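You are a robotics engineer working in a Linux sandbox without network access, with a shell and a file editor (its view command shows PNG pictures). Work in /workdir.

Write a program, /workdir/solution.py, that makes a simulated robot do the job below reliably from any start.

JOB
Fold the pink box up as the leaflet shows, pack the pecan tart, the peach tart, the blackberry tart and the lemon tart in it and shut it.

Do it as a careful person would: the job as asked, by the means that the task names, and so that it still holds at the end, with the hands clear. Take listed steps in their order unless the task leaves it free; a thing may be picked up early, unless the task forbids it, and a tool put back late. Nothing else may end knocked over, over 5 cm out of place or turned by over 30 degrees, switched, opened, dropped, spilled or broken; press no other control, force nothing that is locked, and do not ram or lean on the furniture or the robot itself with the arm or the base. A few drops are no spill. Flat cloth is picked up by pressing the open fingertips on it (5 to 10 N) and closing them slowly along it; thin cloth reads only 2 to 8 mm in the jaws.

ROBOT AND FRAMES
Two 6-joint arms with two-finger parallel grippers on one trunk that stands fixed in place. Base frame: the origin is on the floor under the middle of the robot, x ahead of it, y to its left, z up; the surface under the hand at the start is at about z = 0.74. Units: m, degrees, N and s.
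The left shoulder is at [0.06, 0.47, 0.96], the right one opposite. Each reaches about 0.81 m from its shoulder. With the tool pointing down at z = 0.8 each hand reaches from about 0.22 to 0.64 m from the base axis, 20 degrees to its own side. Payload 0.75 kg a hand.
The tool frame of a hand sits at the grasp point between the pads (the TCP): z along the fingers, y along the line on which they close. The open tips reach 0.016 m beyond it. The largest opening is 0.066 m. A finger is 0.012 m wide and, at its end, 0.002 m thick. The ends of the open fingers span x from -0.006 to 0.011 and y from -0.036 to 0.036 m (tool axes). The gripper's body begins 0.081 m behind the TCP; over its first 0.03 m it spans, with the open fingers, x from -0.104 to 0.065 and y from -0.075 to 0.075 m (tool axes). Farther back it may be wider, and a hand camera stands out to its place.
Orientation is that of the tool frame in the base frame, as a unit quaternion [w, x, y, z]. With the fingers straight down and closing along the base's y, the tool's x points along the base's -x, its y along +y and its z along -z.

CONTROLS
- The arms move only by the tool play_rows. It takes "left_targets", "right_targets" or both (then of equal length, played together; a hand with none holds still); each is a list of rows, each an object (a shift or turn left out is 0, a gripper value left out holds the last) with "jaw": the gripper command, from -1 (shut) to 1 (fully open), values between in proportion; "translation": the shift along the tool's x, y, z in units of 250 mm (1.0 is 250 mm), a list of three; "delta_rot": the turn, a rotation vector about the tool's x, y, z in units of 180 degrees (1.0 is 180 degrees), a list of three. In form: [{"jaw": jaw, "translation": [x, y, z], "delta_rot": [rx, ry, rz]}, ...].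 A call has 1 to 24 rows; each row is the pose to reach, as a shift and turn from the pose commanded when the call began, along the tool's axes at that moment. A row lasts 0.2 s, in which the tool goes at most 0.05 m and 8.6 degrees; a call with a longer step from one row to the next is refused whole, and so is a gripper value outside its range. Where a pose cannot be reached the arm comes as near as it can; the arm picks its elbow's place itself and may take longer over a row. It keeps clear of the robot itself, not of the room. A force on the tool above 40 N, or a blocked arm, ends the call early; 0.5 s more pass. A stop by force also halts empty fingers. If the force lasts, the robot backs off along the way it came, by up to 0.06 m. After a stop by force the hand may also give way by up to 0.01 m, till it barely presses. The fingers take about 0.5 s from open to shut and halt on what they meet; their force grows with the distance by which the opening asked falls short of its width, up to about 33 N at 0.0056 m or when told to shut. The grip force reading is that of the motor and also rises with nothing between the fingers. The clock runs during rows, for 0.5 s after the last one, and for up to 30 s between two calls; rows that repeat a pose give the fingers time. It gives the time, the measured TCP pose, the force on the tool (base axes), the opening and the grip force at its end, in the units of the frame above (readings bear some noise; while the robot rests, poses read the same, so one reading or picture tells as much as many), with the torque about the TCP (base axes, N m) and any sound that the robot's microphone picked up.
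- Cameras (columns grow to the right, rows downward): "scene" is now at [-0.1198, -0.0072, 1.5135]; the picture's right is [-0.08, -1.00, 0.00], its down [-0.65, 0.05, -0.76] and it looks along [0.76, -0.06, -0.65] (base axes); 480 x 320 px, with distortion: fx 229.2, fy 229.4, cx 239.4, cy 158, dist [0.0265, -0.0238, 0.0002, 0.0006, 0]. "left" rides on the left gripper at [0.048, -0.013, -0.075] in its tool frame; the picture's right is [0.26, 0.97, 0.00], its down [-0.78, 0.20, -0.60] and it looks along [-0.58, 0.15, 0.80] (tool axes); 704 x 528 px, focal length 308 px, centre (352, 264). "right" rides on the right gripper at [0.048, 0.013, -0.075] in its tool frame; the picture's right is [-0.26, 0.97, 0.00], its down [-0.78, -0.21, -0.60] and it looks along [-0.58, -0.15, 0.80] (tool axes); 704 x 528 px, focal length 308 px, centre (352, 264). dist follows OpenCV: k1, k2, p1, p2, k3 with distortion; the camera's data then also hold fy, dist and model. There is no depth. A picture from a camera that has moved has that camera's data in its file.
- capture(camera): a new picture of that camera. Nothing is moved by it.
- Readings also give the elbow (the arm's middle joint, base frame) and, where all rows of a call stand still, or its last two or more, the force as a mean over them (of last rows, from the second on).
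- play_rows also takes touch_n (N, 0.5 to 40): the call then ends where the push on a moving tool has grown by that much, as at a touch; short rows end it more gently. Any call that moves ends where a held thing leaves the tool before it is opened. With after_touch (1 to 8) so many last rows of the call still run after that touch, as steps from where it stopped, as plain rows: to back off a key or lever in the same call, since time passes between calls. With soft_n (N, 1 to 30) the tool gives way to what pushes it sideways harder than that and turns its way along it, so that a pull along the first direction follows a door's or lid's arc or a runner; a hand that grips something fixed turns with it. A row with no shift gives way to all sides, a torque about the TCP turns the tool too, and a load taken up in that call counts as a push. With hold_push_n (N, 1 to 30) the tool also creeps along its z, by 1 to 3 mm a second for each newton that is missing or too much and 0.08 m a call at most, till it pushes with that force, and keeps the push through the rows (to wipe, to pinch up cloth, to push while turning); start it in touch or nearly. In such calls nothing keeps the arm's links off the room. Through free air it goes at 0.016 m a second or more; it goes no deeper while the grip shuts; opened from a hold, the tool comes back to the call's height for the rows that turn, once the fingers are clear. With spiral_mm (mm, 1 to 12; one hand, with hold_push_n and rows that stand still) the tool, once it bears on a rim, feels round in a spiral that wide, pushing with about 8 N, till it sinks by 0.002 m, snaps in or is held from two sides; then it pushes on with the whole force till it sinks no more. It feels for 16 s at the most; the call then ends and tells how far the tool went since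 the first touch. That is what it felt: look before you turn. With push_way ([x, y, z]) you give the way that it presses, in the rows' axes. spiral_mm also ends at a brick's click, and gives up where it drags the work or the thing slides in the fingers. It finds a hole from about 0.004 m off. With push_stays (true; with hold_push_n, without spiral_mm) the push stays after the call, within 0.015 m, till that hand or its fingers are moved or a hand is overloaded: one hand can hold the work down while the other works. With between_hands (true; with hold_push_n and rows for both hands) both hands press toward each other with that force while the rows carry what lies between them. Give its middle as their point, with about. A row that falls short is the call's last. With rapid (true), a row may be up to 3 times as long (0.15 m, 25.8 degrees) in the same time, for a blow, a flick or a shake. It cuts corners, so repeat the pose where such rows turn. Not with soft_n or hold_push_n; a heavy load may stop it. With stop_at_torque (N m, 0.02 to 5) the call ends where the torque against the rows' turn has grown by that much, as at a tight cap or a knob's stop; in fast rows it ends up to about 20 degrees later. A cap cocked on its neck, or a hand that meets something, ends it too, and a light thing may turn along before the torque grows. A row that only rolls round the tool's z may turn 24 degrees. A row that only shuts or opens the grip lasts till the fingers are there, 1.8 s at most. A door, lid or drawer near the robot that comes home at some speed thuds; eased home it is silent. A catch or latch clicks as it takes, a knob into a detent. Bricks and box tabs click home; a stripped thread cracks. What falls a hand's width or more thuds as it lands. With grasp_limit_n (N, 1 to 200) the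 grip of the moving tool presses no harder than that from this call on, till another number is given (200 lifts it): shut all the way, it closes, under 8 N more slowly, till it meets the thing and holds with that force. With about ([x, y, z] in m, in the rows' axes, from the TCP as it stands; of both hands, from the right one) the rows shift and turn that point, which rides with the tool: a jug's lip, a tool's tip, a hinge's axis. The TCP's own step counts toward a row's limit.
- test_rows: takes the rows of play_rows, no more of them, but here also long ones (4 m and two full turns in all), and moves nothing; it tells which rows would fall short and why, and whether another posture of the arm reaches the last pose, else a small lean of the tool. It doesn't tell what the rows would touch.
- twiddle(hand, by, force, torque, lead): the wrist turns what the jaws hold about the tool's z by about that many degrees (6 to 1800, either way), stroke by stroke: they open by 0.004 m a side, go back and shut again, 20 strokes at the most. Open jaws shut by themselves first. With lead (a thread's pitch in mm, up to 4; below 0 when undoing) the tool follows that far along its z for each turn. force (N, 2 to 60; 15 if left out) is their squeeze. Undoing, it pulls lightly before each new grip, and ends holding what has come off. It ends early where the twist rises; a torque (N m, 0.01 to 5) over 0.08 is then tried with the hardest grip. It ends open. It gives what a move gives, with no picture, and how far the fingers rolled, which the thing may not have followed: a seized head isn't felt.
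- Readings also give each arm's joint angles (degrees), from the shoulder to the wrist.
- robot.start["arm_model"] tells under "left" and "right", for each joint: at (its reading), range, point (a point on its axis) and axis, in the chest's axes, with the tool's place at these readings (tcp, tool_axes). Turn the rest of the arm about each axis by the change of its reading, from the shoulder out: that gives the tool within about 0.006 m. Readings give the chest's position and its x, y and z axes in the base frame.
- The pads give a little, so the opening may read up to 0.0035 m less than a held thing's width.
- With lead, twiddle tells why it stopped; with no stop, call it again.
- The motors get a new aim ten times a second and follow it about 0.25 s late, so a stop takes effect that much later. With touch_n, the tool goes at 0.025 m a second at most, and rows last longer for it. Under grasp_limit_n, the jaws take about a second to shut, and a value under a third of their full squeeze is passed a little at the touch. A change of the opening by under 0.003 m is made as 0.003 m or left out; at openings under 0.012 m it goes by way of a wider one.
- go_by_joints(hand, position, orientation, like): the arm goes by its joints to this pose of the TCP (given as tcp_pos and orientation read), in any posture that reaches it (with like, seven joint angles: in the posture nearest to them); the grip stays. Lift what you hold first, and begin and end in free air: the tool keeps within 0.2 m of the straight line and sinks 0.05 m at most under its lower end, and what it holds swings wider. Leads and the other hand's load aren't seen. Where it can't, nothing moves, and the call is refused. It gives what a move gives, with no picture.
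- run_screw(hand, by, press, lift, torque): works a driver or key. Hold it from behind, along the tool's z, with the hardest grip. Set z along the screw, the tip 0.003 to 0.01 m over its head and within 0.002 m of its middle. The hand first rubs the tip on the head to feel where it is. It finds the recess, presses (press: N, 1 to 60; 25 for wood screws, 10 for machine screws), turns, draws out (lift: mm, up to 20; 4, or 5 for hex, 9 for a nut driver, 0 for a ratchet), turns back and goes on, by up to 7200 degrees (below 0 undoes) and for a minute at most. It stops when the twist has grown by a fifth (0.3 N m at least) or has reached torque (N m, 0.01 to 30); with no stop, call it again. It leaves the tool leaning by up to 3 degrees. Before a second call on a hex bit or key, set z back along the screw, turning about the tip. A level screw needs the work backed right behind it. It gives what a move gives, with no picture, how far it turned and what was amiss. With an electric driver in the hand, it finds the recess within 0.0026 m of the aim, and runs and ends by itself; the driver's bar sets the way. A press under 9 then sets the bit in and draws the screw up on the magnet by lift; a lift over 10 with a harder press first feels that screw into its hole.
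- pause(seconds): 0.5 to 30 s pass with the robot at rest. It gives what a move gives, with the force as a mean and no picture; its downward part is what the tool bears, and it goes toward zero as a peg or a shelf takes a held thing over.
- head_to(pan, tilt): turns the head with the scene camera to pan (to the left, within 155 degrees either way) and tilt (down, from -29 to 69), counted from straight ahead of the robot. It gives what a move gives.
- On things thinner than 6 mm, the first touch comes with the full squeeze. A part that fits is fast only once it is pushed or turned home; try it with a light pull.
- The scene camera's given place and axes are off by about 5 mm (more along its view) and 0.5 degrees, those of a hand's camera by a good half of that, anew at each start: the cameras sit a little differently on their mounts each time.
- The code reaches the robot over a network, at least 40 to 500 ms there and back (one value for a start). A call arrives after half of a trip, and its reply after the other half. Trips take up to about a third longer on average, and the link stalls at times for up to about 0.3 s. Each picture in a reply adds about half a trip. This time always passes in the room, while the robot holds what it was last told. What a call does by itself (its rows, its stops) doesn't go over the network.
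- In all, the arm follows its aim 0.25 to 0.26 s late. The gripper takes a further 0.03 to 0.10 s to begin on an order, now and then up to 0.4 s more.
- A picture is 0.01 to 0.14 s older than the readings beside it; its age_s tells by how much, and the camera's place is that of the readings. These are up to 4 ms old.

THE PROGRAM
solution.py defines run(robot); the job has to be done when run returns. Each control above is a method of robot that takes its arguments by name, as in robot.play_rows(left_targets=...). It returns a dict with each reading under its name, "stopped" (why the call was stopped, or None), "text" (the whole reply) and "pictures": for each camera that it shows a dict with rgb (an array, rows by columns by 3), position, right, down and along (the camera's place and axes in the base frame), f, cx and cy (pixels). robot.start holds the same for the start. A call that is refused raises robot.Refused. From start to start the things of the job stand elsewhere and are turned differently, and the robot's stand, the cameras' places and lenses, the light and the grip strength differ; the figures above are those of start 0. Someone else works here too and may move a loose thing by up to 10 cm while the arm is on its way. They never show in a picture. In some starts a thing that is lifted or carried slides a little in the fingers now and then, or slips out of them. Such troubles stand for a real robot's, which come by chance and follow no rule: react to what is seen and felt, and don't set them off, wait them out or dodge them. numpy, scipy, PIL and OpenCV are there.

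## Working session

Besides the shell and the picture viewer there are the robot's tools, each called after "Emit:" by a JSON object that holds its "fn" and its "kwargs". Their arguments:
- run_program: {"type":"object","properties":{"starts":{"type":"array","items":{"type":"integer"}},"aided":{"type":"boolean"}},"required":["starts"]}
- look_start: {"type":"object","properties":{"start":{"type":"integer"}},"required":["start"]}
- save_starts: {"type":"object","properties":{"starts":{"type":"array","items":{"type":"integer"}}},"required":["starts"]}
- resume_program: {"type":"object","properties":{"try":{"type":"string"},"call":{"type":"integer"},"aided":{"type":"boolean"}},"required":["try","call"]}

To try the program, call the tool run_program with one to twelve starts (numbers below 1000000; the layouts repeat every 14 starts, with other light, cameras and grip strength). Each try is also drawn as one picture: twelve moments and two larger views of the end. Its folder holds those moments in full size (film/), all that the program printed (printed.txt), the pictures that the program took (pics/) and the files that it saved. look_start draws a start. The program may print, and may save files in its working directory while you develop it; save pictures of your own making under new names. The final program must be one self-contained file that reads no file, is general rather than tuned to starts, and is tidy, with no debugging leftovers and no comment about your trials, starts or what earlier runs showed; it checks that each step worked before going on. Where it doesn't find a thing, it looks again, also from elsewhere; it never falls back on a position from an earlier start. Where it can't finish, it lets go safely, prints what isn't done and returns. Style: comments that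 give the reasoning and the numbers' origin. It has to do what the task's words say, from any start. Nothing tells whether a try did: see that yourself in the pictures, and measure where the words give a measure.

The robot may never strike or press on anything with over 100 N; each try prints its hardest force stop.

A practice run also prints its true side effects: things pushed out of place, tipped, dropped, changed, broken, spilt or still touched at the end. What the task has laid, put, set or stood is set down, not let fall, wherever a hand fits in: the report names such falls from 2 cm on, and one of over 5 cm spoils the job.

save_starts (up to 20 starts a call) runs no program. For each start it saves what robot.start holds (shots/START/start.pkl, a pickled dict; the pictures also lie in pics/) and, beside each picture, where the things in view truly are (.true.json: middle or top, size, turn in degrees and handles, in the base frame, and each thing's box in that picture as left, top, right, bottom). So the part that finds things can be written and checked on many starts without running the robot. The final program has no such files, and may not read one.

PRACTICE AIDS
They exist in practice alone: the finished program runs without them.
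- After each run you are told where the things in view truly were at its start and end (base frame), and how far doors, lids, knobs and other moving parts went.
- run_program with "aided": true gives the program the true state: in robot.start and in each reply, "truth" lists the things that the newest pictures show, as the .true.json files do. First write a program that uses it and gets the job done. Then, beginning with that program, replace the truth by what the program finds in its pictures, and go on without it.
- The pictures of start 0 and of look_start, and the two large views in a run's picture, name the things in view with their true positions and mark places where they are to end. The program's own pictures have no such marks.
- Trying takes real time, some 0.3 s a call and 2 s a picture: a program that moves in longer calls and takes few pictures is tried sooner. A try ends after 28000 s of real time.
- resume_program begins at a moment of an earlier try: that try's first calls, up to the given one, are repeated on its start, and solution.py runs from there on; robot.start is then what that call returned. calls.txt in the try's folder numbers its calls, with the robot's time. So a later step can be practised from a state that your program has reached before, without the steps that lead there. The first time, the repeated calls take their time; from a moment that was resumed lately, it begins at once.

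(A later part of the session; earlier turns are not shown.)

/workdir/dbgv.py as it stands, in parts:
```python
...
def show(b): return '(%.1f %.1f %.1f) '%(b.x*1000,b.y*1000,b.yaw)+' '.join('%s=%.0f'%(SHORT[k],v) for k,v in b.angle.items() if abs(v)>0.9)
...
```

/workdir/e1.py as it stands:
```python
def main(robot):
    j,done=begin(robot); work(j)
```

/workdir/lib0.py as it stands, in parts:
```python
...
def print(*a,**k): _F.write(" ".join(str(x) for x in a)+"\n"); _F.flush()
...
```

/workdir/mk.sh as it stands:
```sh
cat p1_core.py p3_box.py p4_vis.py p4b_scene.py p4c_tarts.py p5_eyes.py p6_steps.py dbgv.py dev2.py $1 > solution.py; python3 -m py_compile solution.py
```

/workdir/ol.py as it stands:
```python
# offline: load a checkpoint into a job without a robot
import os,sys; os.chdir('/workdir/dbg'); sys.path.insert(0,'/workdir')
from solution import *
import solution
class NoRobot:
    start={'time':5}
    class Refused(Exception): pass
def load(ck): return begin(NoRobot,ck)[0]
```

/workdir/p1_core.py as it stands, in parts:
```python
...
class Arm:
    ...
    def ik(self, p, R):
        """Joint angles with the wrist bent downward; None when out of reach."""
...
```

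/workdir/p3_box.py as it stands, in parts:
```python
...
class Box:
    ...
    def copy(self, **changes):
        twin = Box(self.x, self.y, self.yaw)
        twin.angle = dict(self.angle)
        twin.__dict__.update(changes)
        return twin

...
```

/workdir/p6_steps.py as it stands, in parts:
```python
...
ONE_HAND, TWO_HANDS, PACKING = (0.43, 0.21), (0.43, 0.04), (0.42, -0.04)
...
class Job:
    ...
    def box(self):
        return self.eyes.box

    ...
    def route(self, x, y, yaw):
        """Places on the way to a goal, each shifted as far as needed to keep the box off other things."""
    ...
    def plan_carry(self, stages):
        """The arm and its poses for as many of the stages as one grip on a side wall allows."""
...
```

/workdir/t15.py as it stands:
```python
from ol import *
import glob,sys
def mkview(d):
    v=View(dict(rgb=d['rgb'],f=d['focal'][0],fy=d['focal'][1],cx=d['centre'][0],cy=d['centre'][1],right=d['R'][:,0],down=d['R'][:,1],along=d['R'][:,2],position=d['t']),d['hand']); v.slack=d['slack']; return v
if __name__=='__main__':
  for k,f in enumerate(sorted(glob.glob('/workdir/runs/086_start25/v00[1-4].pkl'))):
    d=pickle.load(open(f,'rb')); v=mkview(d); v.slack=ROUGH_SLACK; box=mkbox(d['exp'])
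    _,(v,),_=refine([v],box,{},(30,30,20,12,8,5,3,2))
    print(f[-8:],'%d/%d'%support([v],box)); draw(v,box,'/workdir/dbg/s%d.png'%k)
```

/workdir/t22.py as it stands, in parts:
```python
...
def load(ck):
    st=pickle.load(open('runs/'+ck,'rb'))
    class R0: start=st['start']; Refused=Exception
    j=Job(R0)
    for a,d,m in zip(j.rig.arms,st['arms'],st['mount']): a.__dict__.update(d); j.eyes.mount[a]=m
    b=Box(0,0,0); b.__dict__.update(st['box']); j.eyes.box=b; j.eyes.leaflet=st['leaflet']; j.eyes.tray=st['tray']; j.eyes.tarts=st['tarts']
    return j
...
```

View /workdir/dbg/a.png

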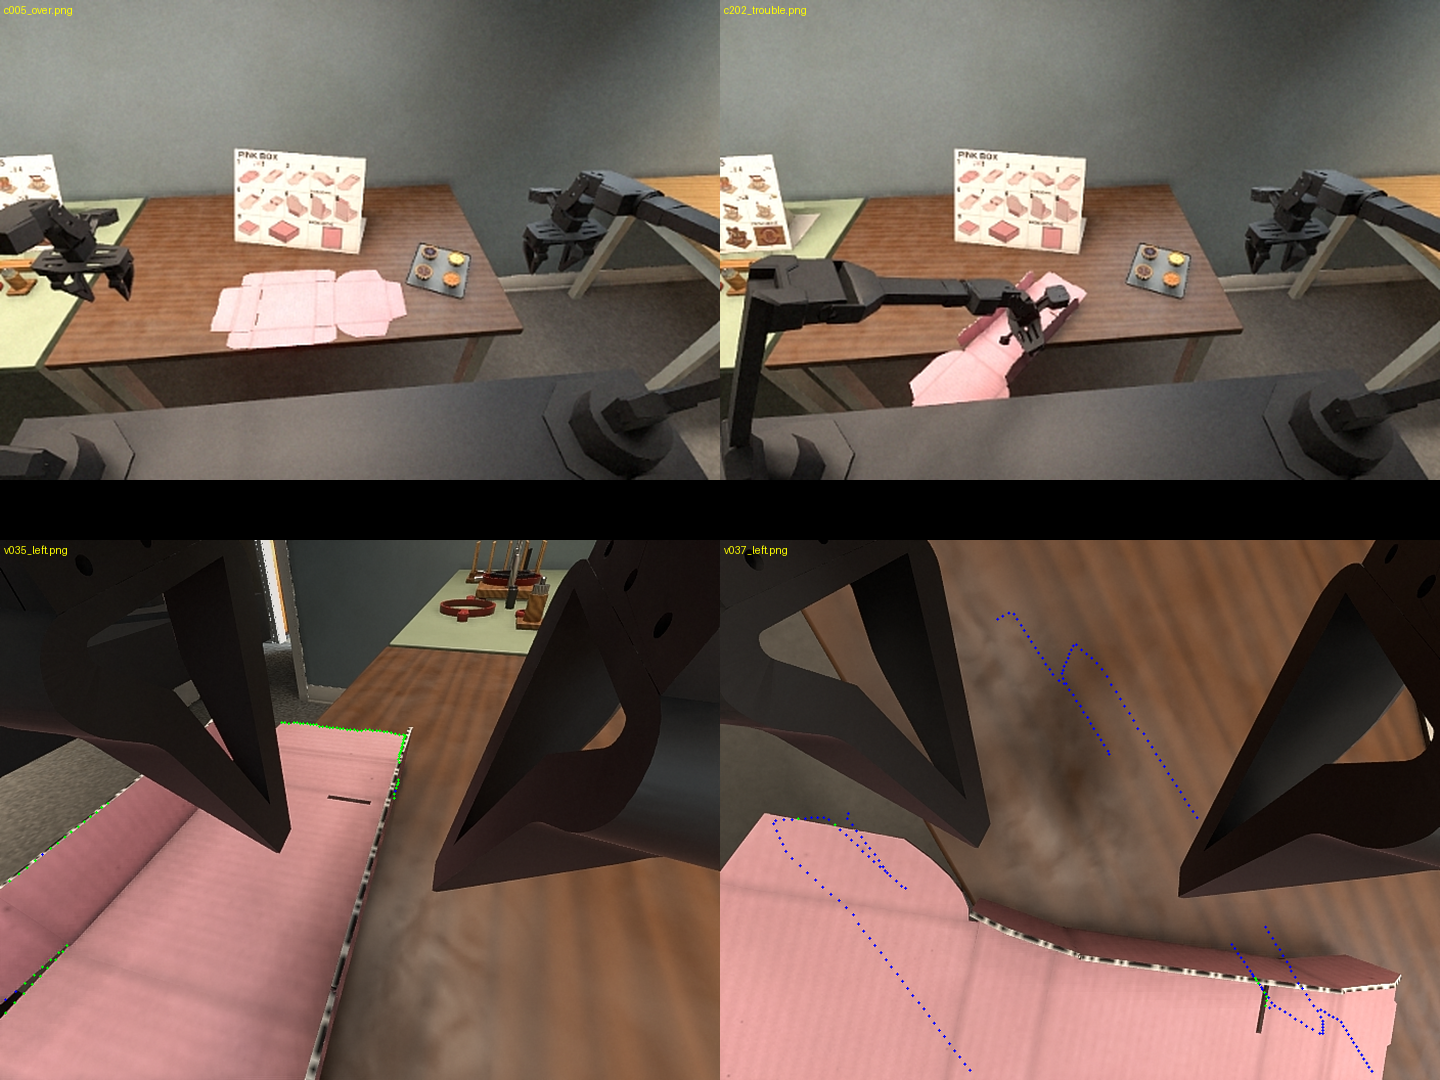

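```bash
cd /workdir; sh mk.sh e1.py; cat > t30.py <<'E'
from t15 import *
j=load('097_start54/ck_1.pkl')
j.eyes.box=j.box.copy(yaw=(j.box.yaw+90)%360-90); print(show(j.box))
st=j.route(*TWO_HANDS,0)
arm,poses=j.plan_carry(st)
print(arm.name,len(poses),len(st),np.degrees(arm.zero).round(1))
for s,(p,R) in zip([j.box]+st,poses):
    q=arm.ik(p,R); print(show(s)[:24],p.round(3),np.degrees(q-arm.zero).round(0), np.degrees(np.arccos(-R[2,2])).round())
E
python3 t30.py; cat runs/097_start54/printed.txt | head; ls runs/097_start54/film runs/097_start54/pics | head -30
```

```text
(406.0 203.6 184.2) S+=85 S-=84 FE+=-11 FE-=-1 BE+=-11 BE-=-1
left 23 22 [ 0.3 -0.3  0.3 -0.  -1.8 -3. ]
(406.0 203.6 184.2) S+=8 [0.487 0.17  0.773] [ 37.  53.  58.  -5.  81. 135.] 11.0
(407.1 196.2 175.9) S+=8 [0.483 0.151 0.773] [ 39.  55.  55.  -6.  81. 129.] 11.0
(408.2 188.8 167.5) S+=8 [0.476 0.133 0.773] [ 41.  56.  53.  -7.  82. 123.] 11.0
(409.3 181.3 159.1) S+=8 [0.469 0.116 0.773] [ 43.  56.  52.  -8.  81. 117.] 11.0
(410.4 173.9 150.7) S+=8 [0.46  0.101 0.773] [ 46.  56.  52.  -9.  81. 111.] 11.0
(411.5 166.4 142.4) S+=8 [0.449 0.087 0.773] [ 48.  56.  52.  -9.  79. 105.] 11.0
(412.6 159.0 134.0) S+=8 [0.438 0.075 0.773] [ 49.  55.  54. -10.  78.  99.] 11.0
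(429.1 151.6 125.6) S+=8 [0.442 0.064 0.773] [ 50.  57.  51. -11.  78.  92.] 11.0
(447.2 144.1 117.2) S+=8 [0.448 0.056 0.773] [ 50.  58.  48. -11.  78.  83.] 11.0
(458.5 136.7 108.9) S+=8 [0.446 0.049 0.773] [ 51.  57.  49. -11.  76.  76.] 11.0
(462.9 129.3 100.5) S+=8 [0.438 0.045 0.773] [ 52.  56.  53. -11.  73.  69.] 11.0
(460.1 121.8 92.1) S+=85 [0.423 0.042 0.773] [ 53.  53.  59. -11.  68.  63.] 11.0
(462.4 114.4 83.7) S+=85 [0.414 0.041 0.773] [ 54.  50.  63. -11.  65.  55.] 11.0
(461.6 106.9 75.4) S+=85 [0.403 0.041 0.773] [ 55.  48.  68. -11.  61.  48.] 11.0
(453.8 99.5 67.0) S+=85  [0.386 0.043 0.773] [ 56.  45.  74. -11.  57.  41.] 11.0
(439.1 92.1 58.6) S+=85  [0.364 0.046 0.773] [ 57.  42.  81. -10.  53.  35.] 11.0
(423.5 84.6 50.2) S+=85  [0.342 0.05  0.773] [ 59.  38.  87. -10.  49.  28.] 11.0
(424.6 77.2 41.9) S+=85  [0.339 0.054 0.773] [58. 37. 89. -8. 47. 18.] 11.0
(425.6 69.8 33.5) S+=85  [0.338 0.06  0.773] [57. 36. 92. -6. 45.  8.] 11.0
(426.7 62.3 25.1) S+=85  [0.338 0.065 0.773] [56. 35. 93. -4. 43. -3.] 11.0
(427.8 54.9 16.7) S+=85  [0.341 0.071 0.773] [ 55.  34.  95.  -1.  42. -15.] 11.0
(428.9 47.4 8.4) S+=85 S [0.345 0.076 0.773] [ 54.  34.  95.   2.  42. -26.] 11.0
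(430.0 40.0 0.0) S+=85 S [0.351 0.08  0.773] [ 52.  34.  95.   5.  43. -38.] 11.0
runs/097_start54/film:
00_0s.png
01_42s.png
02_68s.png
03_104s.png
04_157s.png
05_196s.png
06_275s.png
07_343s.png
08_477s.png
09_591s.png
10_633s.png
11_666s.png

runs/097_start54/pics:
000_left.json
000_left.png
000_right.json
000_right.png
000_scene.json
000_scene.png
006_scene.json
006_scene.png
009_left.json
009_left.png
011_left.json
011_left.png
014_left.json
014_left.png
016_left.json
```

```bash
cd /workdir; grep -n "" runs/097_start59/log.txt | sed -n '/DONE raise the sides/,$p' | grep -vE "anchor|resync| down \(|TARTS|pinch| t[0-9]+ " | cut -c1-235 | head -120
```

```text
58:#152 DONE raise the sides  (450.0 222.0 28.0) S+=88 S-=83 FE+=-21 FE-=-6 BE+=-22 BE-=-6
59:CK 1 call 152 t 338.3
60:LOOK29  (446.3 220.0 27.9)  sup 66/69 sd  | true (450.0 222.0 28.0) 
61:#158 grip L e[-0.3 -1.   1.4] F[1 1 0] w2.1 (450.0 221.0 28.0) S+=88 S-=85 FE+=-21 FE-=-6 BE+=-22 BE-=-6
62:#159 carried L e[0.8 0.5 0.8] F[-5  8  1] w1.9 (435.0 44.0 0.0) S+=88 S-=86 FE+=-21 FE-=-6 BE+=-22 BE-=-6
63:LOOK30 FAILED (430.2 41.1 0.4) S+=89 S-=84 sup 62/76 sd 0.9 10.0 | true (435.0 44.0 0.0) S+=88 S-=83
64:LOOK31  (430.8 42.2 0.4) S+=89 S-=83 sup 233/249 sd 0.3 0.3 | true (435.0 44.0 0.0) S+=88 S-=83
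65:LOOK32  (430.7 42.4 0.5)  sup 74/84 sd  | true (435.0 44.0 0.0) 
66:#168 grip L e[ 1.7 -1.9 -0.1] F[-4  4  2] w2.1 (438.0 44.0 1.0) S+=87 S-=85 FE-=-6 BE+=-21 BE-=-6
68:#174 sweep front ear- 153 R e[ 5.  -1.6 -0.1] F[ 0 -3  2] w0.0 (438.0 45.0 1.0) S+=87 S-=84 FE+=-21 FE-=149 BE-=-6
69:LOOK33  (432.5 43.8 0.6) S-=85 FE-=85 sup 144/166 sd 0.5 0.5 | true (438.0 45.0 1.0) S-=84 FE-=84
70:LOOK34  (433.1 41.3 0.6)  sup 86/96 sd  | true (436.0 44.0 1.0) 
71:#186 grip L e[-1.6  1.3  0. ] F[-6  4  2] w1.9 (436.0 44.0 1.0) S+=86 S-=84 FE+=-21 FE-=84 BE+=-21 BE-=-6
72:#190 sweep front ear+ 153 R e[-0.6  0.3 -1.3] F[ -8 -10   1] w0.0 (436.0 44.0 0.0) S+=87 S-=84 FE+=153 FE-=84 BE+=-21
73:LOOK35  (432.6 43.7 0.5) S+=89 FE+=86 sup 204/232 sd 0.4 0.3 | true (436.0 44.0 0.0) S+=87 FE+=86
74:#194 DONE turn in the front ears  (435.0 43.0 0.0) S+=86 S-=84 FE+=86 FE-=84 BE+=-21
75:CK 2 call 194 t 436.3
76:LOOK36  (431.0 41.0 0.4) S+=87 S-=83 sup 247/256 sd 0.3 0.4 | true (435.0 43.0 0.0) S+=86 S-=84
77:#197 first side-  (435.0 43.0 0.0) S+=86 S-=84 FE+=86 FE-=84 BE+=-21 BE-=-6
78:LOOK37  (430.3 41.3 0.4)  sup 98/112 sd  | true (435.0 43.0 0.0) 
79:#202 grip L e[ 0.3 -0.5  1.2] F[-4  4  3] w2.1 (436.0 43.0 0.0) S+=86 S-=90 FE+=86 FE-=84 BE+=-21 BE-=-6
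80:#205 tipped L e[ 0.5 -1.6  0.4] F[ 4 -5 -2] w2.1 (436.0 42.0 0.0) S+=86 S-=90 FE+=86 FE-=84 BE-=-6 BW=4 TILT4 z0.747
81:#206 under R e[0.8 0.4 0.6] F[-4 -6  2] w0.0 (437.0 45.0 0.0) S+=86 S-=90 FE+=86 FE-=84 BE-=-6 BW=3 TILT3 z0.746
82:#207 set down R e[-0.6  2.4  0.7] F[-2 -5  3] w0.0 (436.0 46.0 0.0) S+=86 S-=92 FE+=86 FE-=84 BE-=-6 FW=6 WT=3 IW=3
83:#209 level R e[ 4.  -0.8  2.7] F[-6 -7  4] w65.7 (437.0 47.0 1.0) S+=88 S-=91 FE+=95 FE-=90 BE-=-6 FW=90 WT=76 IW=12
84:#214 grip L e[ 1.4 -0.2 -0.7] F[-3  3  3] w1.9 (437.0 46.0 1.0) S+=91 S-=90 FE+=90 FE-=90 BE+=-21 FW=90 WT=78 IW=10
85:#215 level R e[3.8 0.3 2.8] F[-2 -3  3] w65.8 (437.0 46.0 1.0) S+=92 S-=90 FE+=90 FE-=90 BE+=-21 FW=90 WT=78 IW=10
92:   STOP 228 stopped in row 1 (right hand): the held thing left the tool; the commanded pose is now the measured one
95:#230 squeezed R e[-1.   2.   0.6] F[4 5 9] w22.6 (437.0 47.0 1.0) S+=92 S-=89 FE+=90 FE-=90 BE+=-21 FW=89 WT=92 IW=69
96:#231 rock 5 R e[-2.1  1.9  0.3] F[ 4  6 -7] w9.2 (436.0 45.0 1.0) S+=92 S-=88 FE+=90 FE-=90 BE+=-21 FW=90 WT=70 IW=110
97:   TEXT 232 heard: click, click
98:#232 rock -5 R e[-1.5  2.8  0.2] F[ -7 -10   4] w8.9 (436.0 46.0 1.0) S+=92 S-=89 FE+=90 FE-=90 BE+=-21 FW=90 WT=80 IW=101
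99:#233 upright R e[-1.6  4.  -0.5] F[ 8 10  2] w8.5 (436.0 46.0 1.0) S+=92 S-=89 FE+=90 FE-=90 BE+=-21 FW=90 WT=80 IW=101
100:#234 DONE lock the front wall  (437.0 46.0 0.0) S+=92 S-=89 FE+=90 FE-=90 BE+=-21 FW=90 WT=80 IW=101 TILT1 z0.742
101:CK 3 call 234 t 504.5
103:#239 sweep back ear+ 156 L e[-1.2  0.2 -0.5] F[-7  5  1] w0.0 (439.0 43.0 0.0) S+=92 S-=89 FE+=90 FE-=90 BE+=148 BE-=-6 FW=90 WT=80 IW=101
104:LOOK38  (435.3 41.0 -0.2) S+=90 BE+=84 sup 83/156 sd 0.4 0.6 | true (439.0 43.0 0.0) S+=92 BE+=83
105:#246 sweep back ear- 156 L e[ 4.6  3.9 -0.3] F[-3  6  3] w0.0 (444.0 38.0 0.0) S+=92 S-=89 FE+=90 FE-=90 BE+=83 BE-=144 FW=90 WT=80 IW=101
106:LOOK39  (436.6 37.8 -0.0) S-=90 BE-=81 sup 120/131 sd 0.4 0.6 | true (441.0 40.0 0.0) S-=89 BE-=81
107:#250 DONE turn in the back ears  (441.0 42.0 0.0) S+=91 S-=89 FE+=90 FE-=90 BE+=83 BE-=81 FW=90 WT=80 IW=99
108:CK 4 call 250 t 551.7
110:LOOK40  (435.6 40.8 0.2)  sup 52/106 sd  | true (441.0 42.0 0.0) 
111:#258 grip L e[ 0.7  0.4 -0.2] F[ 4 -8  0] w2.1 (442.0 42.0 0.0) S+=91 S-=89 FE+=90 FE-=90 BE+=83 BE-=81 FW=90 WT=80 IW=99
112:#260 tipped L e[-3.   0.9 -3.1] F[ 1 -1  4] w2.1 (438.0 137.0 -2.0) S+=90 S-=89 FE+=90 FE-=90 BE+=84 BE-=81 FW=90 WT=80 IW=99 BW=23 TILT31 z0.79
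113:LOOK41  (437.5 41.1 0.3) BW=5 sup 219/266 sd 0.8 1.6 | true (442.0 43.0 1.0) BW=6 LID=-1
114:#265 DONE raise the back wall  (442.0 43.0 1.0) S+=90 S-=89 BE+=82 BE-=80 WT=80 BW=6 LID=-1
115:CK 5 call 265 t 594.8
116:LOOK42  (439.4 41.0 0.5) W+=-1 sup 145/169 sd 2.8 | true (442.0 43.0 1.0) 
121:LOOK43  (441.0 37.6 2.7) W+=11 sup 128/160 sd 2.8 | true (444.0 40.0 3.0) W+=14
127:LOOK44  (433.3 35.2 5.5) W+=38 sup 131/153 sd 0.9 | true (436.0 37.0 6.0) W+=37
132:LOOK45  (432.1 35.3 6.8) W+=68 sup 138/166 sd 0.7 | true (434.0 36.0 6.0) W+=67
133:LOOK46  (430.7 34.9 6.4) W-=2 sup 197/225 sd 2.2 | true (434.0 36.0 6.0) 
139:   STOP 311 stopped in row 10 (left hand): the held thing left the tool; the commanded pose is now the measured one
142:LOOK47  (434.5 33.4 5.8) W-=31 sup 194/217 sd 0.6 | true (439.0 34.0 6.0) W-=30
148:LOOK48  (439.9 29.9 2.6) W-=66 sup 195/226 sd 0.6 | true (443.0 32.0 2.0) W-=66
149:LOOK49  (441.5 30.6 2.9) W+=67 sup 147/171 sd 0.5 | true (443.0 32.0 2.0) W+=67
150:#333 most 163 inset 44 limit 32 L e[-0.4 -0.4 -0.1] F[ 0  2 19] w20.1 (443.0 32.0 2.0) S+=90 S-=89 BE+=82 BE-=80 BW=5 W+=159 W-=66 TILT5 z0.748
151:LOOK50  (439.1 30.5 2.3) W+=90 sup 192/231 sd 0.5 | true (443.0 32.0 2.0) W+=89
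152:LOOK51  (439.1 30.7 2.5) W-=66 sup 223/258 sd 0.7 | true (443.0 32.0 2.0) W-=66
153:#344 most 163 inset 43 limit 28 L e[-1.3  1.1 -0.1] F[-12   4  24] w20.3 (443.0 33.0 2.0) S+=90 S-=89 BE+=82 BE-=80 IW=99 BW=5 W+=89 W-=158 TILT5 z0.748
154:LOOK52  (439.0 29.8 2.6) W-=90 sup 218/286 sd 0.8 | true (443.0 32.0 2.0) W-=89
155:LOOK53  (439.8 30.7 2.5)  sup 58/60 sd 2.0 | true (443.0 32.0 2.0) 
161:   STOP 359 stopped in row 10 (left hand): the held thing left the tool; the commanded pose is now the measured one
164:LOOK54  (440.6 27.4 2.7) FL=30 sup 49/51 sd 2.0 | true (443.0 29.0 2.0) FL=30
169:LOOK55  (442.5 14.7 2.5) FL=55 sup 69/73 sd 0.7 | true (446.0 16.0 3.0) FL=56
170:LOOK56  (443.5 14.3 2.6) FL=55 sup 62/65 sd 0.8 | true (446.0 16.0 3.0) FL=56
171:#382 most 118 inset 37 limit 40 L e[-1.8 -1.  -1. ] F[-4 10 21] w31.6 (446.0 15.0 3.0) S+=90 S-=89 BE+=82 BE-=80 BW=5 W+=89 W-=89 FL=123 TILT5 z0.748
172:LOOK57  (442.6 13.0 2.6) FL=69 sup 149/170 sd 0.6 | true (446.0 14.0 3.0) FL=69
173:LOOK58  (442.3 13.0 2.8) W+=89 W-=89 sup 192/216 sd 0.7 0.4 | true (446.0 14.0 3.0) W+=89 W-=89
174:#389 DONE fold the lid's wings and flap  (446.0 14.0 3.0) S+=90 S-=89 BE+=82 BE-=80 BW=4 LID=-1 W+=89 W-=89 FL=69
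175:CK 6 call 389 t 867.1
176:LOOK59  (441.8 12.1 2.9)  sup 78/119 sd  | true (446.0 14.0 3.0) 
177:#395 grip L e[-0.4  1.9  1.8] F[ 2 -3  0] w2.1 (446.0 14.0 3.0) S+=90 S-=89 FE+=90 FE-=90 BE+=82 BE-=80 FW=90 WT=80 IW=99 BW=4 TILT2 z0.745
178:#396 carried L e[-0.4  0.8  1.8] F[  7 -10   1] w2.1 (434.0 41.0 0.0) S+=90 S-=89 FE+=90 FE-=90 BE+=82 BE-=80 FW=90 WT=80 IW=99 BW=4 TILT2 z0.745
179:LOOK60  (428.9 39.3 0.1) S+=90 S-=90 sup 78/126 sd 0.8 0.7 | true (434.0 41.0 0.0) S+=90 S-=89
180:LOOK61  (429.2 39.8 0.0)  sup 65/107 sd  | true (434.0 41.0 0.0) 
181:#404 grip L e[ 0.7 -1.4  2.9] F[  8 -13   1] w2.1 (435.0 41.0 0.0) S+=90 S-=89 FE+=90 FE-=90 BE+=82 BE-=80 FW=90 WT=80 IW=99 BW=5
182:#406 tipped L e[-1.5 -0.4 -3. ] F[ 1 -2  3] w2.1 (432.0 106.0 -2.0) S+=89 S-=89 FE+=90 FE-=90 BE+=82 BE-=81 FW=90 WT=80 IW=99 BW=24 TILT33 z0.795
183:LOOK62  (431.4 40.9 0.7) BW=5 sup 182/211 sd 1.2 1.4 | true (436.0 43.0 1.0) BW=6 LID=-1
186:LOOK64  (432.4 40.7 1.2)  sup 58/77 sd  | true (436.0 43.0 1.0) 
187:#420 grip L e[ 0.3  2.1 -2.1] F[-2  4  3] w2.1 (435.0 43.0 1.0) S+=89 S-=89 FE+=90 FE-=90 BE+=82 BE-=80 FW=90 WT=80 IW=99 BW=6 TILT2 z0.744
188:#421 carried L e[-1.8 -0.2 -0.6] F[-6 13  1] w2.1 (422.0 -40.0 0.0) S+=89 S-=89 FE+=90 FE-=90 BE+=82 BE-=80 FW=90 WT=80 IW=99 BW=6 TILT2 z0.746
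189:LOOK65 FAILED (420.0 -40.0 0.0) S+=90 S-=90 sup 7/78 sd 1.4 3.3 | true (422.0 -40.0 0.0) S+=89 S-=89
190:LOOK66  (418.0 -43.2 0.2) S+=90 S-=90 sup 247/314 sd 0.6 0.5 | true (422.0 -40.0 0.0) S+=89 S-=89
191:#425 DONE set the box ready for packing  (422.0 -40.0 0.0) S+=89 S-=89 FE+=90 FE-=90 BE+=82 BE-=80 FW=90 WT=80 IW=99 BW=6
192:CK 7 call 425 t 937.4
193:LOOK67  (417.8 -41.8 0.1)  sup 180/220 sd  | true (422.0 -40.0 0.0) 
197:#438 took R e[-1.7 -2.2 -5.6] F[-5 -3  2] w44.2 (422.0 -40.0 0.0) S+=89 S-=89 FE+=90 FE-=90 BE+=82 FW=90 WT=80 IW=99 FL=68
198:#440 over R e[-4.1  2.  -1.8] F[ -8 -10   1] w43.0 (422.0 -40.0 0.0) S+=89 S-=89 FE+=90 FE-=90 BE+=82 BE-=80 FW=90 WT=80 IW=99 BW=6
199:#444 put R e[ 0.3 -2.5 -1.3] F[-5 -7  4] w42.1 (422.0 -40.0 0.0) S+=89 S-=89 FE+=90 FE-=90 BE+=82 BE-=80 FW=90 WT=80 IW=99 BW=6
200:LOOK71  (418.1 -41.7 0.4)  sup 100/138 sd  | true (422.0 -40.0 0.0) 
204:#457 took R e[-0.6 -0.7  0.7] F[0 0 2] w45.4 (422.0 -40.0 0.0) S+=89 S-=89 FE+=90 FE-=90 FW=90 WT=80 IW=99 W-=89 FL=68
205:#460 over R e[-0.1  1.1 -0.8] F[-5 -6  1] w44.5 (422.0 -40.0 0.0) S+=89 S-=89 FE+=90 FE-=90 BE+=82 BE-=80 FW=90 WT=80 IW=99 BW=6
206:#464 put R e[-1.9 -1.6 -0.1] F[-5 -6  3] w44.5 (422.0 -40.0 0.0) S+=89 S-=89 FE+=90 FE-=90 BE+=82 BE-=80 FW=90 WT=80 IW=99 BW=6
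207:LOOK75  (418.8 -41.8 0.3)  sup 85/123 sd  | true (422.0 -40.0 0.0) 
211:LOOK79  (418.5 -42.2 0.3)  sup 91/136 sd  | true (422.0 -40.0 0.0) 
216:#489 took R e[-3.  -1.7 -2.9] F[0 0 2] w45.3 (422.0 -40.0 0.0) S+=89 S-=89 FE+=90 FE-=90 BE+=82 FW=90 WT=80 IW=99 FL=68
217:#491 over R e[-1.1  2.2  0.4] F[-8 -9  0] w44.4 (422.0 -40.0 0.0) S+=89 S-=89 FE+=90 FE-=90 BE+=82 BE-=80 FW=90 WT=80 IW=99 BW=6
218:#495 put R e[ 1.3 -2.7  0.5] F[0 0 4] w44.4 (422.0 -40.0 0.0) S+=89 S-=89 FE+=90 FE-=90 BE+=82 BE-=80 FW=90 WT=80 IW=99 BW=6
219:LOOK84  (418.0 -41.8 0.3)  sup 115/163 sd  | true (422.0 -41.0 0.0) 
223:#508 took R e[-4.3 -2.4 -4.3] F[2 0 2] w43.8 (422.0 -41.0 0.0) S+=89 S-=89 FE+=90 FE-=90 FW=90 WT=80 IW=99 W-=89 FL=68
224:#510 over R e[-1.2  2.3 -0.7] F[-6 -7  1] w43.0 (422.0 -41.0 0.0) S+=89 S-=89 FE+=90 FE-=90 BE+=82 BE-=80 FW=90 WT=80 IW=99 BW=6
225:#514 put R e[-2.2 -1.   0.4] F[-4 -4  3] w43.0 (422.0 -41.0 0.0) S+=89 S-=89 FE+=90 FE-=90 BE+=82 BE-=80 FW=90 WT=80 IW=99 BW=6
226:LOOK88  (416.2 -42.9 0.0)  sup 120/154 sd  | true (420.0 -42.0 0.0) 
228:#518 DONE pack the tarts  (420.0 -42.0 0.0) S+=89 S-=89 FE+=90 FE-=90 BE+=82 BE-=80 FW=90 WT=80 IW=99 BW=6
229:CK 8 call 518 t 1085.1
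230:LOOK90  (416.5 -44.6 0.0) BW=5 sup 190/198 sd 0.8 1.0 | true (420.0 -42.0 0.0) BW=6 LID=-2
231:LOOK91  (415.8 -42.2 -0.3)  sup 111/177 sd  | true (420.0 -42.0 0.0) 
232:#531 swung L e[3.4 2.  1.3] F[-5  8  4] w0.0 (422.0 -47.0 4.0) S+=89 FE+=90 FE-=90 FW=90 WT=81 IW=98 LID=105 W+=100 W-=101 FL=68
233:#534 tucked R e[-4.4  3.3  0.5] F[-4 -5  2] w0.0 (422.0 -47.0 4.0) S+=89 FE+=90 FE-=90 FW=90 WT=81 IW=98 LID=105 W+=100 W-=100 FL=68
234:#535 ajar L e[3.4 0.6 4.4] F[-5  7  5] w0.0 (422.0 -47.0 4.0) S+=89 FE+=90 FE-=90 FW=90 WT=81 IW=98 LID=110 W+=103 W-=103 FL=69
235:#537 home L e[ 6.4 -1.  12.2] F[-2  4 13] w0.0 (424.0 -52.0 4.0) S+=88 S-=88 FE+=90 FW=90 WT=81 IW=98 LID=111 W+=114 W-=113 FL=69
236:LOOK92 FAILED (417.4 -52.4 3.2)  sup 74/158 sd  | true (423.0 -51.0 3.0) 
237:LOOK93  (418.4 -51.5 3.6)  sup 189/324 sd  | true (423.0 -51.0 3.0) 
238:TROUBLE #544 : the lid doesn't stay shut @ shut
239:#545 state  (423.0 -51.0 3.0) S-=89 FE-=90 BE-=103 WT=81 IW=98 BW=31 LID=68 W+=89 W-=89 FL=69
240:LOOK94 FAILED (418.4 -51.5 3.6)  sup 0/0 sd  | true (423.0 -51.0 3.0) 
241:LOOK95 FAILED (418.4 -51.5 3.6)  sup 47/143 sd  | true (423.0 -51.0 3.0) 
242:LOOK96  (416.9 -53.0 3.3)  sup 194/323 sd  | true (423.0 -51.0 3.0) 
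243:LOOK97 FAILED (418.2 -52.5 3.3) BE+=104 BE-=105 BW=34 LID=64 W+=91 W-=87 FL=60 sup 155/220 sd 0.7 1.0 1.7 1.6 7.2 0.6 10.0 | true (423.0 -51.0 3.0) BE+=104 BE-=103 BW=31 LID=68 W+=89 W-=89 FL=69
```

```bash
cd /workdir; for d in runs/08[79]_* runs/09[57]_*; do echo -n "${d:5} "; awk '/DONE turn in the back ears/{f=1} /DONE set the box/{f=0} f&&/ tipped /{match($0,/BW=[-0-9]+/);b=substr($0,RSTART,RLENGTH); match($0,/TILT[0-9]+/); t=substr($0,RSTART,RLENGTH); match($0,/F\[[^]]*\]/); printf "%s %s %s | ",b,t,substr($0,RSTART,RLENGTH)} /DONE raise the back|DONE set the box|DONE fold the lid/{match($0,/BW=[-0-9]+/);printf "rest %s | ",substr($0,RSTART+3,RLENGTH-3)} /END/{printf "END"}' $d/log.txt; echo; done
```

```text
087_start23 BW=86 TILT86 F[-3  1 10] | rest 32 | rest 26 | rest 26 | END
087_start25 BW=84 TILT84 F[ 1 -1  9] | rest 32 | rest 26 | rest 26 | END
087_start29 BW=81 TILT80 F[ 0  0 10] | rest 27 | rest 24 | rest 24 | END
087_start31 BW=73 TILT72 F[-2 -1 13] | rest 26 | rest 23 | rest 24 | END
087_start35 BW=86 TILT86 F[ 0 -1  9] | rest 32 | rest 27 | rest 28 | END
087_start40 BW=80 TILT79 F[-2  1 13] | rest 29 | rest 25 | rest 26 | END
087_start44 BW=85 TILT85 F[-1  0 10] | rest 32 | rest 26 | rest 27 | END
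087_start50 BW=67 TILT66 F[-4  1 20] | rest 23 | rest 20 | rest 21 | END
087_start55 BW=87 TILT87 F[ 2 -1 10] | rest 31 | rest 26 | rest 27 | END
087_start61 BW=71 TILT71 F[-3  1 19] | rest 26 | rest 22 | rest 22 | END
089_start32 BW=85 TILT85 F[-3  1 12] | rest 31 | rest 26 | rest 26 | END
089_start62 BW=82 TILT82 F[-4  2 14] | rest 30 | rest 25 | rest 25 | END
089_start64 BW=84 TILT83 F[-1  0 10] | rest 31 | rest 25 | rest 26 | END
089_start66 BW=84 TILT84 F[-2  2 10] | rest 32 | rest 25 | rest 26 | END
089_start68 BW=79 TILT79 F[ 0  0 11] | rest 26 | rest 24 | rest 24 | END
089_start69 BW=86 TILT86 F[ 2 -2  6] | rest 31 | rest 28 | rest 28 | END
089_start71 
089_start73 BW=78 TILT78 F[-4  0 15] | rest 28 | rest 25 | rest 25 | END
089_start74 BW=86 TILT85 F[-3  1 11] | rest 32 | rest 27 | rest 27 | END
089_start77 BW=82 TILT81 F[ 0  0 14] | rest 30 | rest 25 | rest 25 | END
089_start81 
089_start84 BW=86 TILT86 F[-1  1 12] | rest 32 | rest 28 | rest 28 | END
095_start33   F[ 1 -1  2] | rest  | rest  | BW=66 TILT65 F[ 2 -2 10] | rest 23 | END
095_start36 BW=83 TILT83 F[ 0  0 12] | rest 29 | rest 24 | rest 24 | END
095_start37 BW=82 TILT82 F[ 0 -1  8] | rest 28 | rest 24 | rest 25 | END
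095_start39 BW=83 TILT83 F[-1  0 11] | rest 30 | rest 25 | rest 25 | END
095_start41 BW=85 TILT85 F[ 2 -1  7] | rest 32 | rest 27 | rest 28 | END
095_start42 BW=86 TILT86 F[ 1 -1  7] | rest 31 | rest 26 | rest 27 | END
095_start45 BW=29 TILT32 F[ 0 -2  6] | rest 8 | rest 6 | BW=48 TILT51 F[ 2 -2  3] | rest 16 | END
095_start46 BW=86 TILT86 F[0 0 9] | rest 31 | rest 26 | rest 26 | END
095_start48 BW=86 TILT86 F[-1  1  9] | rest 31 | rest 26 | rest 26 | END
095_start51 BW=85 TILT85 F[-1  1  8] | rest 31 | rest 26 | rest 26 | END
095_start71 BW=88 TILT88 F[ 0 -2  8] | rest 32 | 
095_start81 BW=85 TILT85 F[1 0 9] | rest 30 | rest 26 | rest 26 | END
097_start52 BW=78 TILT78 F[-3  2 12] | rest 27 | rest 24 | rest 24 | END
097_start54 
097_start56 BW=84 TILT84 F[ 1  0 11] | rest 31 | rest 27 | rest 27 | END
097_start57 BW=87 TILT87 F[0 0 7] | rest 32 | rest 27 | rest 27 | END
097_start58 BW=83 TILT83 F[ 0  0 10] | rest 30 | rest 25 | rest 25 | END
097_start59 BW=23 TILT31 F[ 1 -1  4] | rest 6 | rest 4 | BW=24 TILT33 F[ 1 -2  3] | rest 6 | END
097_start60 BW=80 TILT80 F[-1  1 10] | rest 27 | rest 23 | rest 24 | END
097_start63 
097_start72 BW=86 TILT86 F[-1  0  9] | rest 32 | rest 27 | rest 28 | END
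097_start75 BW=12  F[ 1 -1  2] | BW=38 TILT37 F[ 0 -1  8] | rest 20 | rest 17 | BW=69 TILT69 F[ 0 -2  5] | rest 25 | END
097_start76 BW=85 TILT85 F[-2  1 10] | rest 31 | rest 25 | rest 25 | END
097_start78 BW=61 TILT61 F[ 0 -2 11] | rest 21 | rest 19 | BW=56 TILT56 F[ 1 -2  6] | rest 20 | END
```

```bash
cd /workdir; grep -n "" runs/097_start59/log.txt | sed -n '243,290p' | grep -vE "anchor|resync" | cut -c1-235; ls runs/097_start59/*.png | grep -v "/v"
```

```text
243:LOOK97 FAILED (418.2 -52.5 3.3) BE+=104 BE-=105 BW=34 LID=64 W+=91 W-=87 FL=60 sup 155/220 sd 0.7 1.0 1.7 1.6 7.2 0.6 10.0 | true (423.0 -51.0 3.0) BE+=104 BE-=103 BW=31 LID=68 W+=89 W-=89 FL=69
244:LOOK98 FAILED (417.3 -52.4 3.4) BE+=104 BE-=105 BW=29 LID=69 W+=84 W-=91 FL=68 sup 278/348 sd 10.0 0.5 0.7 0.7 1.9 0.8 0.5 | true (423.0 -51.0 3.0) BE+=104 BE-=103 BW=31 LID=68 W+=89 W-=89 FL=69
245:LOOK99  (418.6 -54.4 3.3) BW=29 LID=70 sup 66/72 sd 1.3 1.5 | true (423.0 -51.0 3.0) BW=31 LID=68
246:LOOK100 FAILED (418.6 -54.4 3.3)  sup 23/126 sd  | true (423.0 -51.0 3.0) 
247:LOOK101  (418.4 -51.6 3.5)  sup 137/219 sd  | true (423.0 -51.0 3.0) 
248:#574 swung L e[ 2.1 -0.5  2.4] F[-7  7  4] w0.0 (429.0 -54.0 3.0) S+=89 S-=89 BE-=172 FW=90 WT=81 IW=98 LID=106 W+=100 W-=100 FL=69
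249:#577 tucked R e[-5.4  6.1  1.5] F[-6 -5  2] w0.0 (429.0 -54.0 3.0) S+=89 S-=89 BE-=172 FW=90 WT=81 IW=98 LID=106 W+=99 W-=99 FL=69
250:#578 ajar L e[ 1.1 -1.8  5.2] F[-5  6  6] w0.0 (429.0 -54.0 3.0) S+=89 S-=89 BE-=172 FW=90 WT=81 IW=98 LID=113 W+=104 W-=104 FL=69
251:#580 home L e[ 3.7 -2.9 11.3] F[-2  4 13] w0.0 (432.0 -58.0 3.0) S+=88 S-=88 BE-=172 FW=90 WT=81 IW=98 LID=114 W+=121 W-=121 FL=69
252:LOOK102  (424.7 -58.9 3.2)  sup 152/199 sd  | true (431.0 -58.0 3.0) 
253:#584 DONE shut the lid  (431.0 -58.0 3.0) S+=89 S-=89 BE+=104 FW=90 WT=81 IW=98 W+=89 W-=89 FL=69
254:CK 9 call 584 t 1276.3
255:#586 END  (431.0 -58.0 3.0) S-=89 FW=90 WT=81 IW=98 LID=71 W-=89 FL=69
runs/097_start59/c005_over.png
runs/097_start59/c026_over.png
runs/097_start59/c545_trouble.png
runs/097_start59/c551_over.png
runs/097_start59/c586_end.png
runs/097_start59/film.png
```

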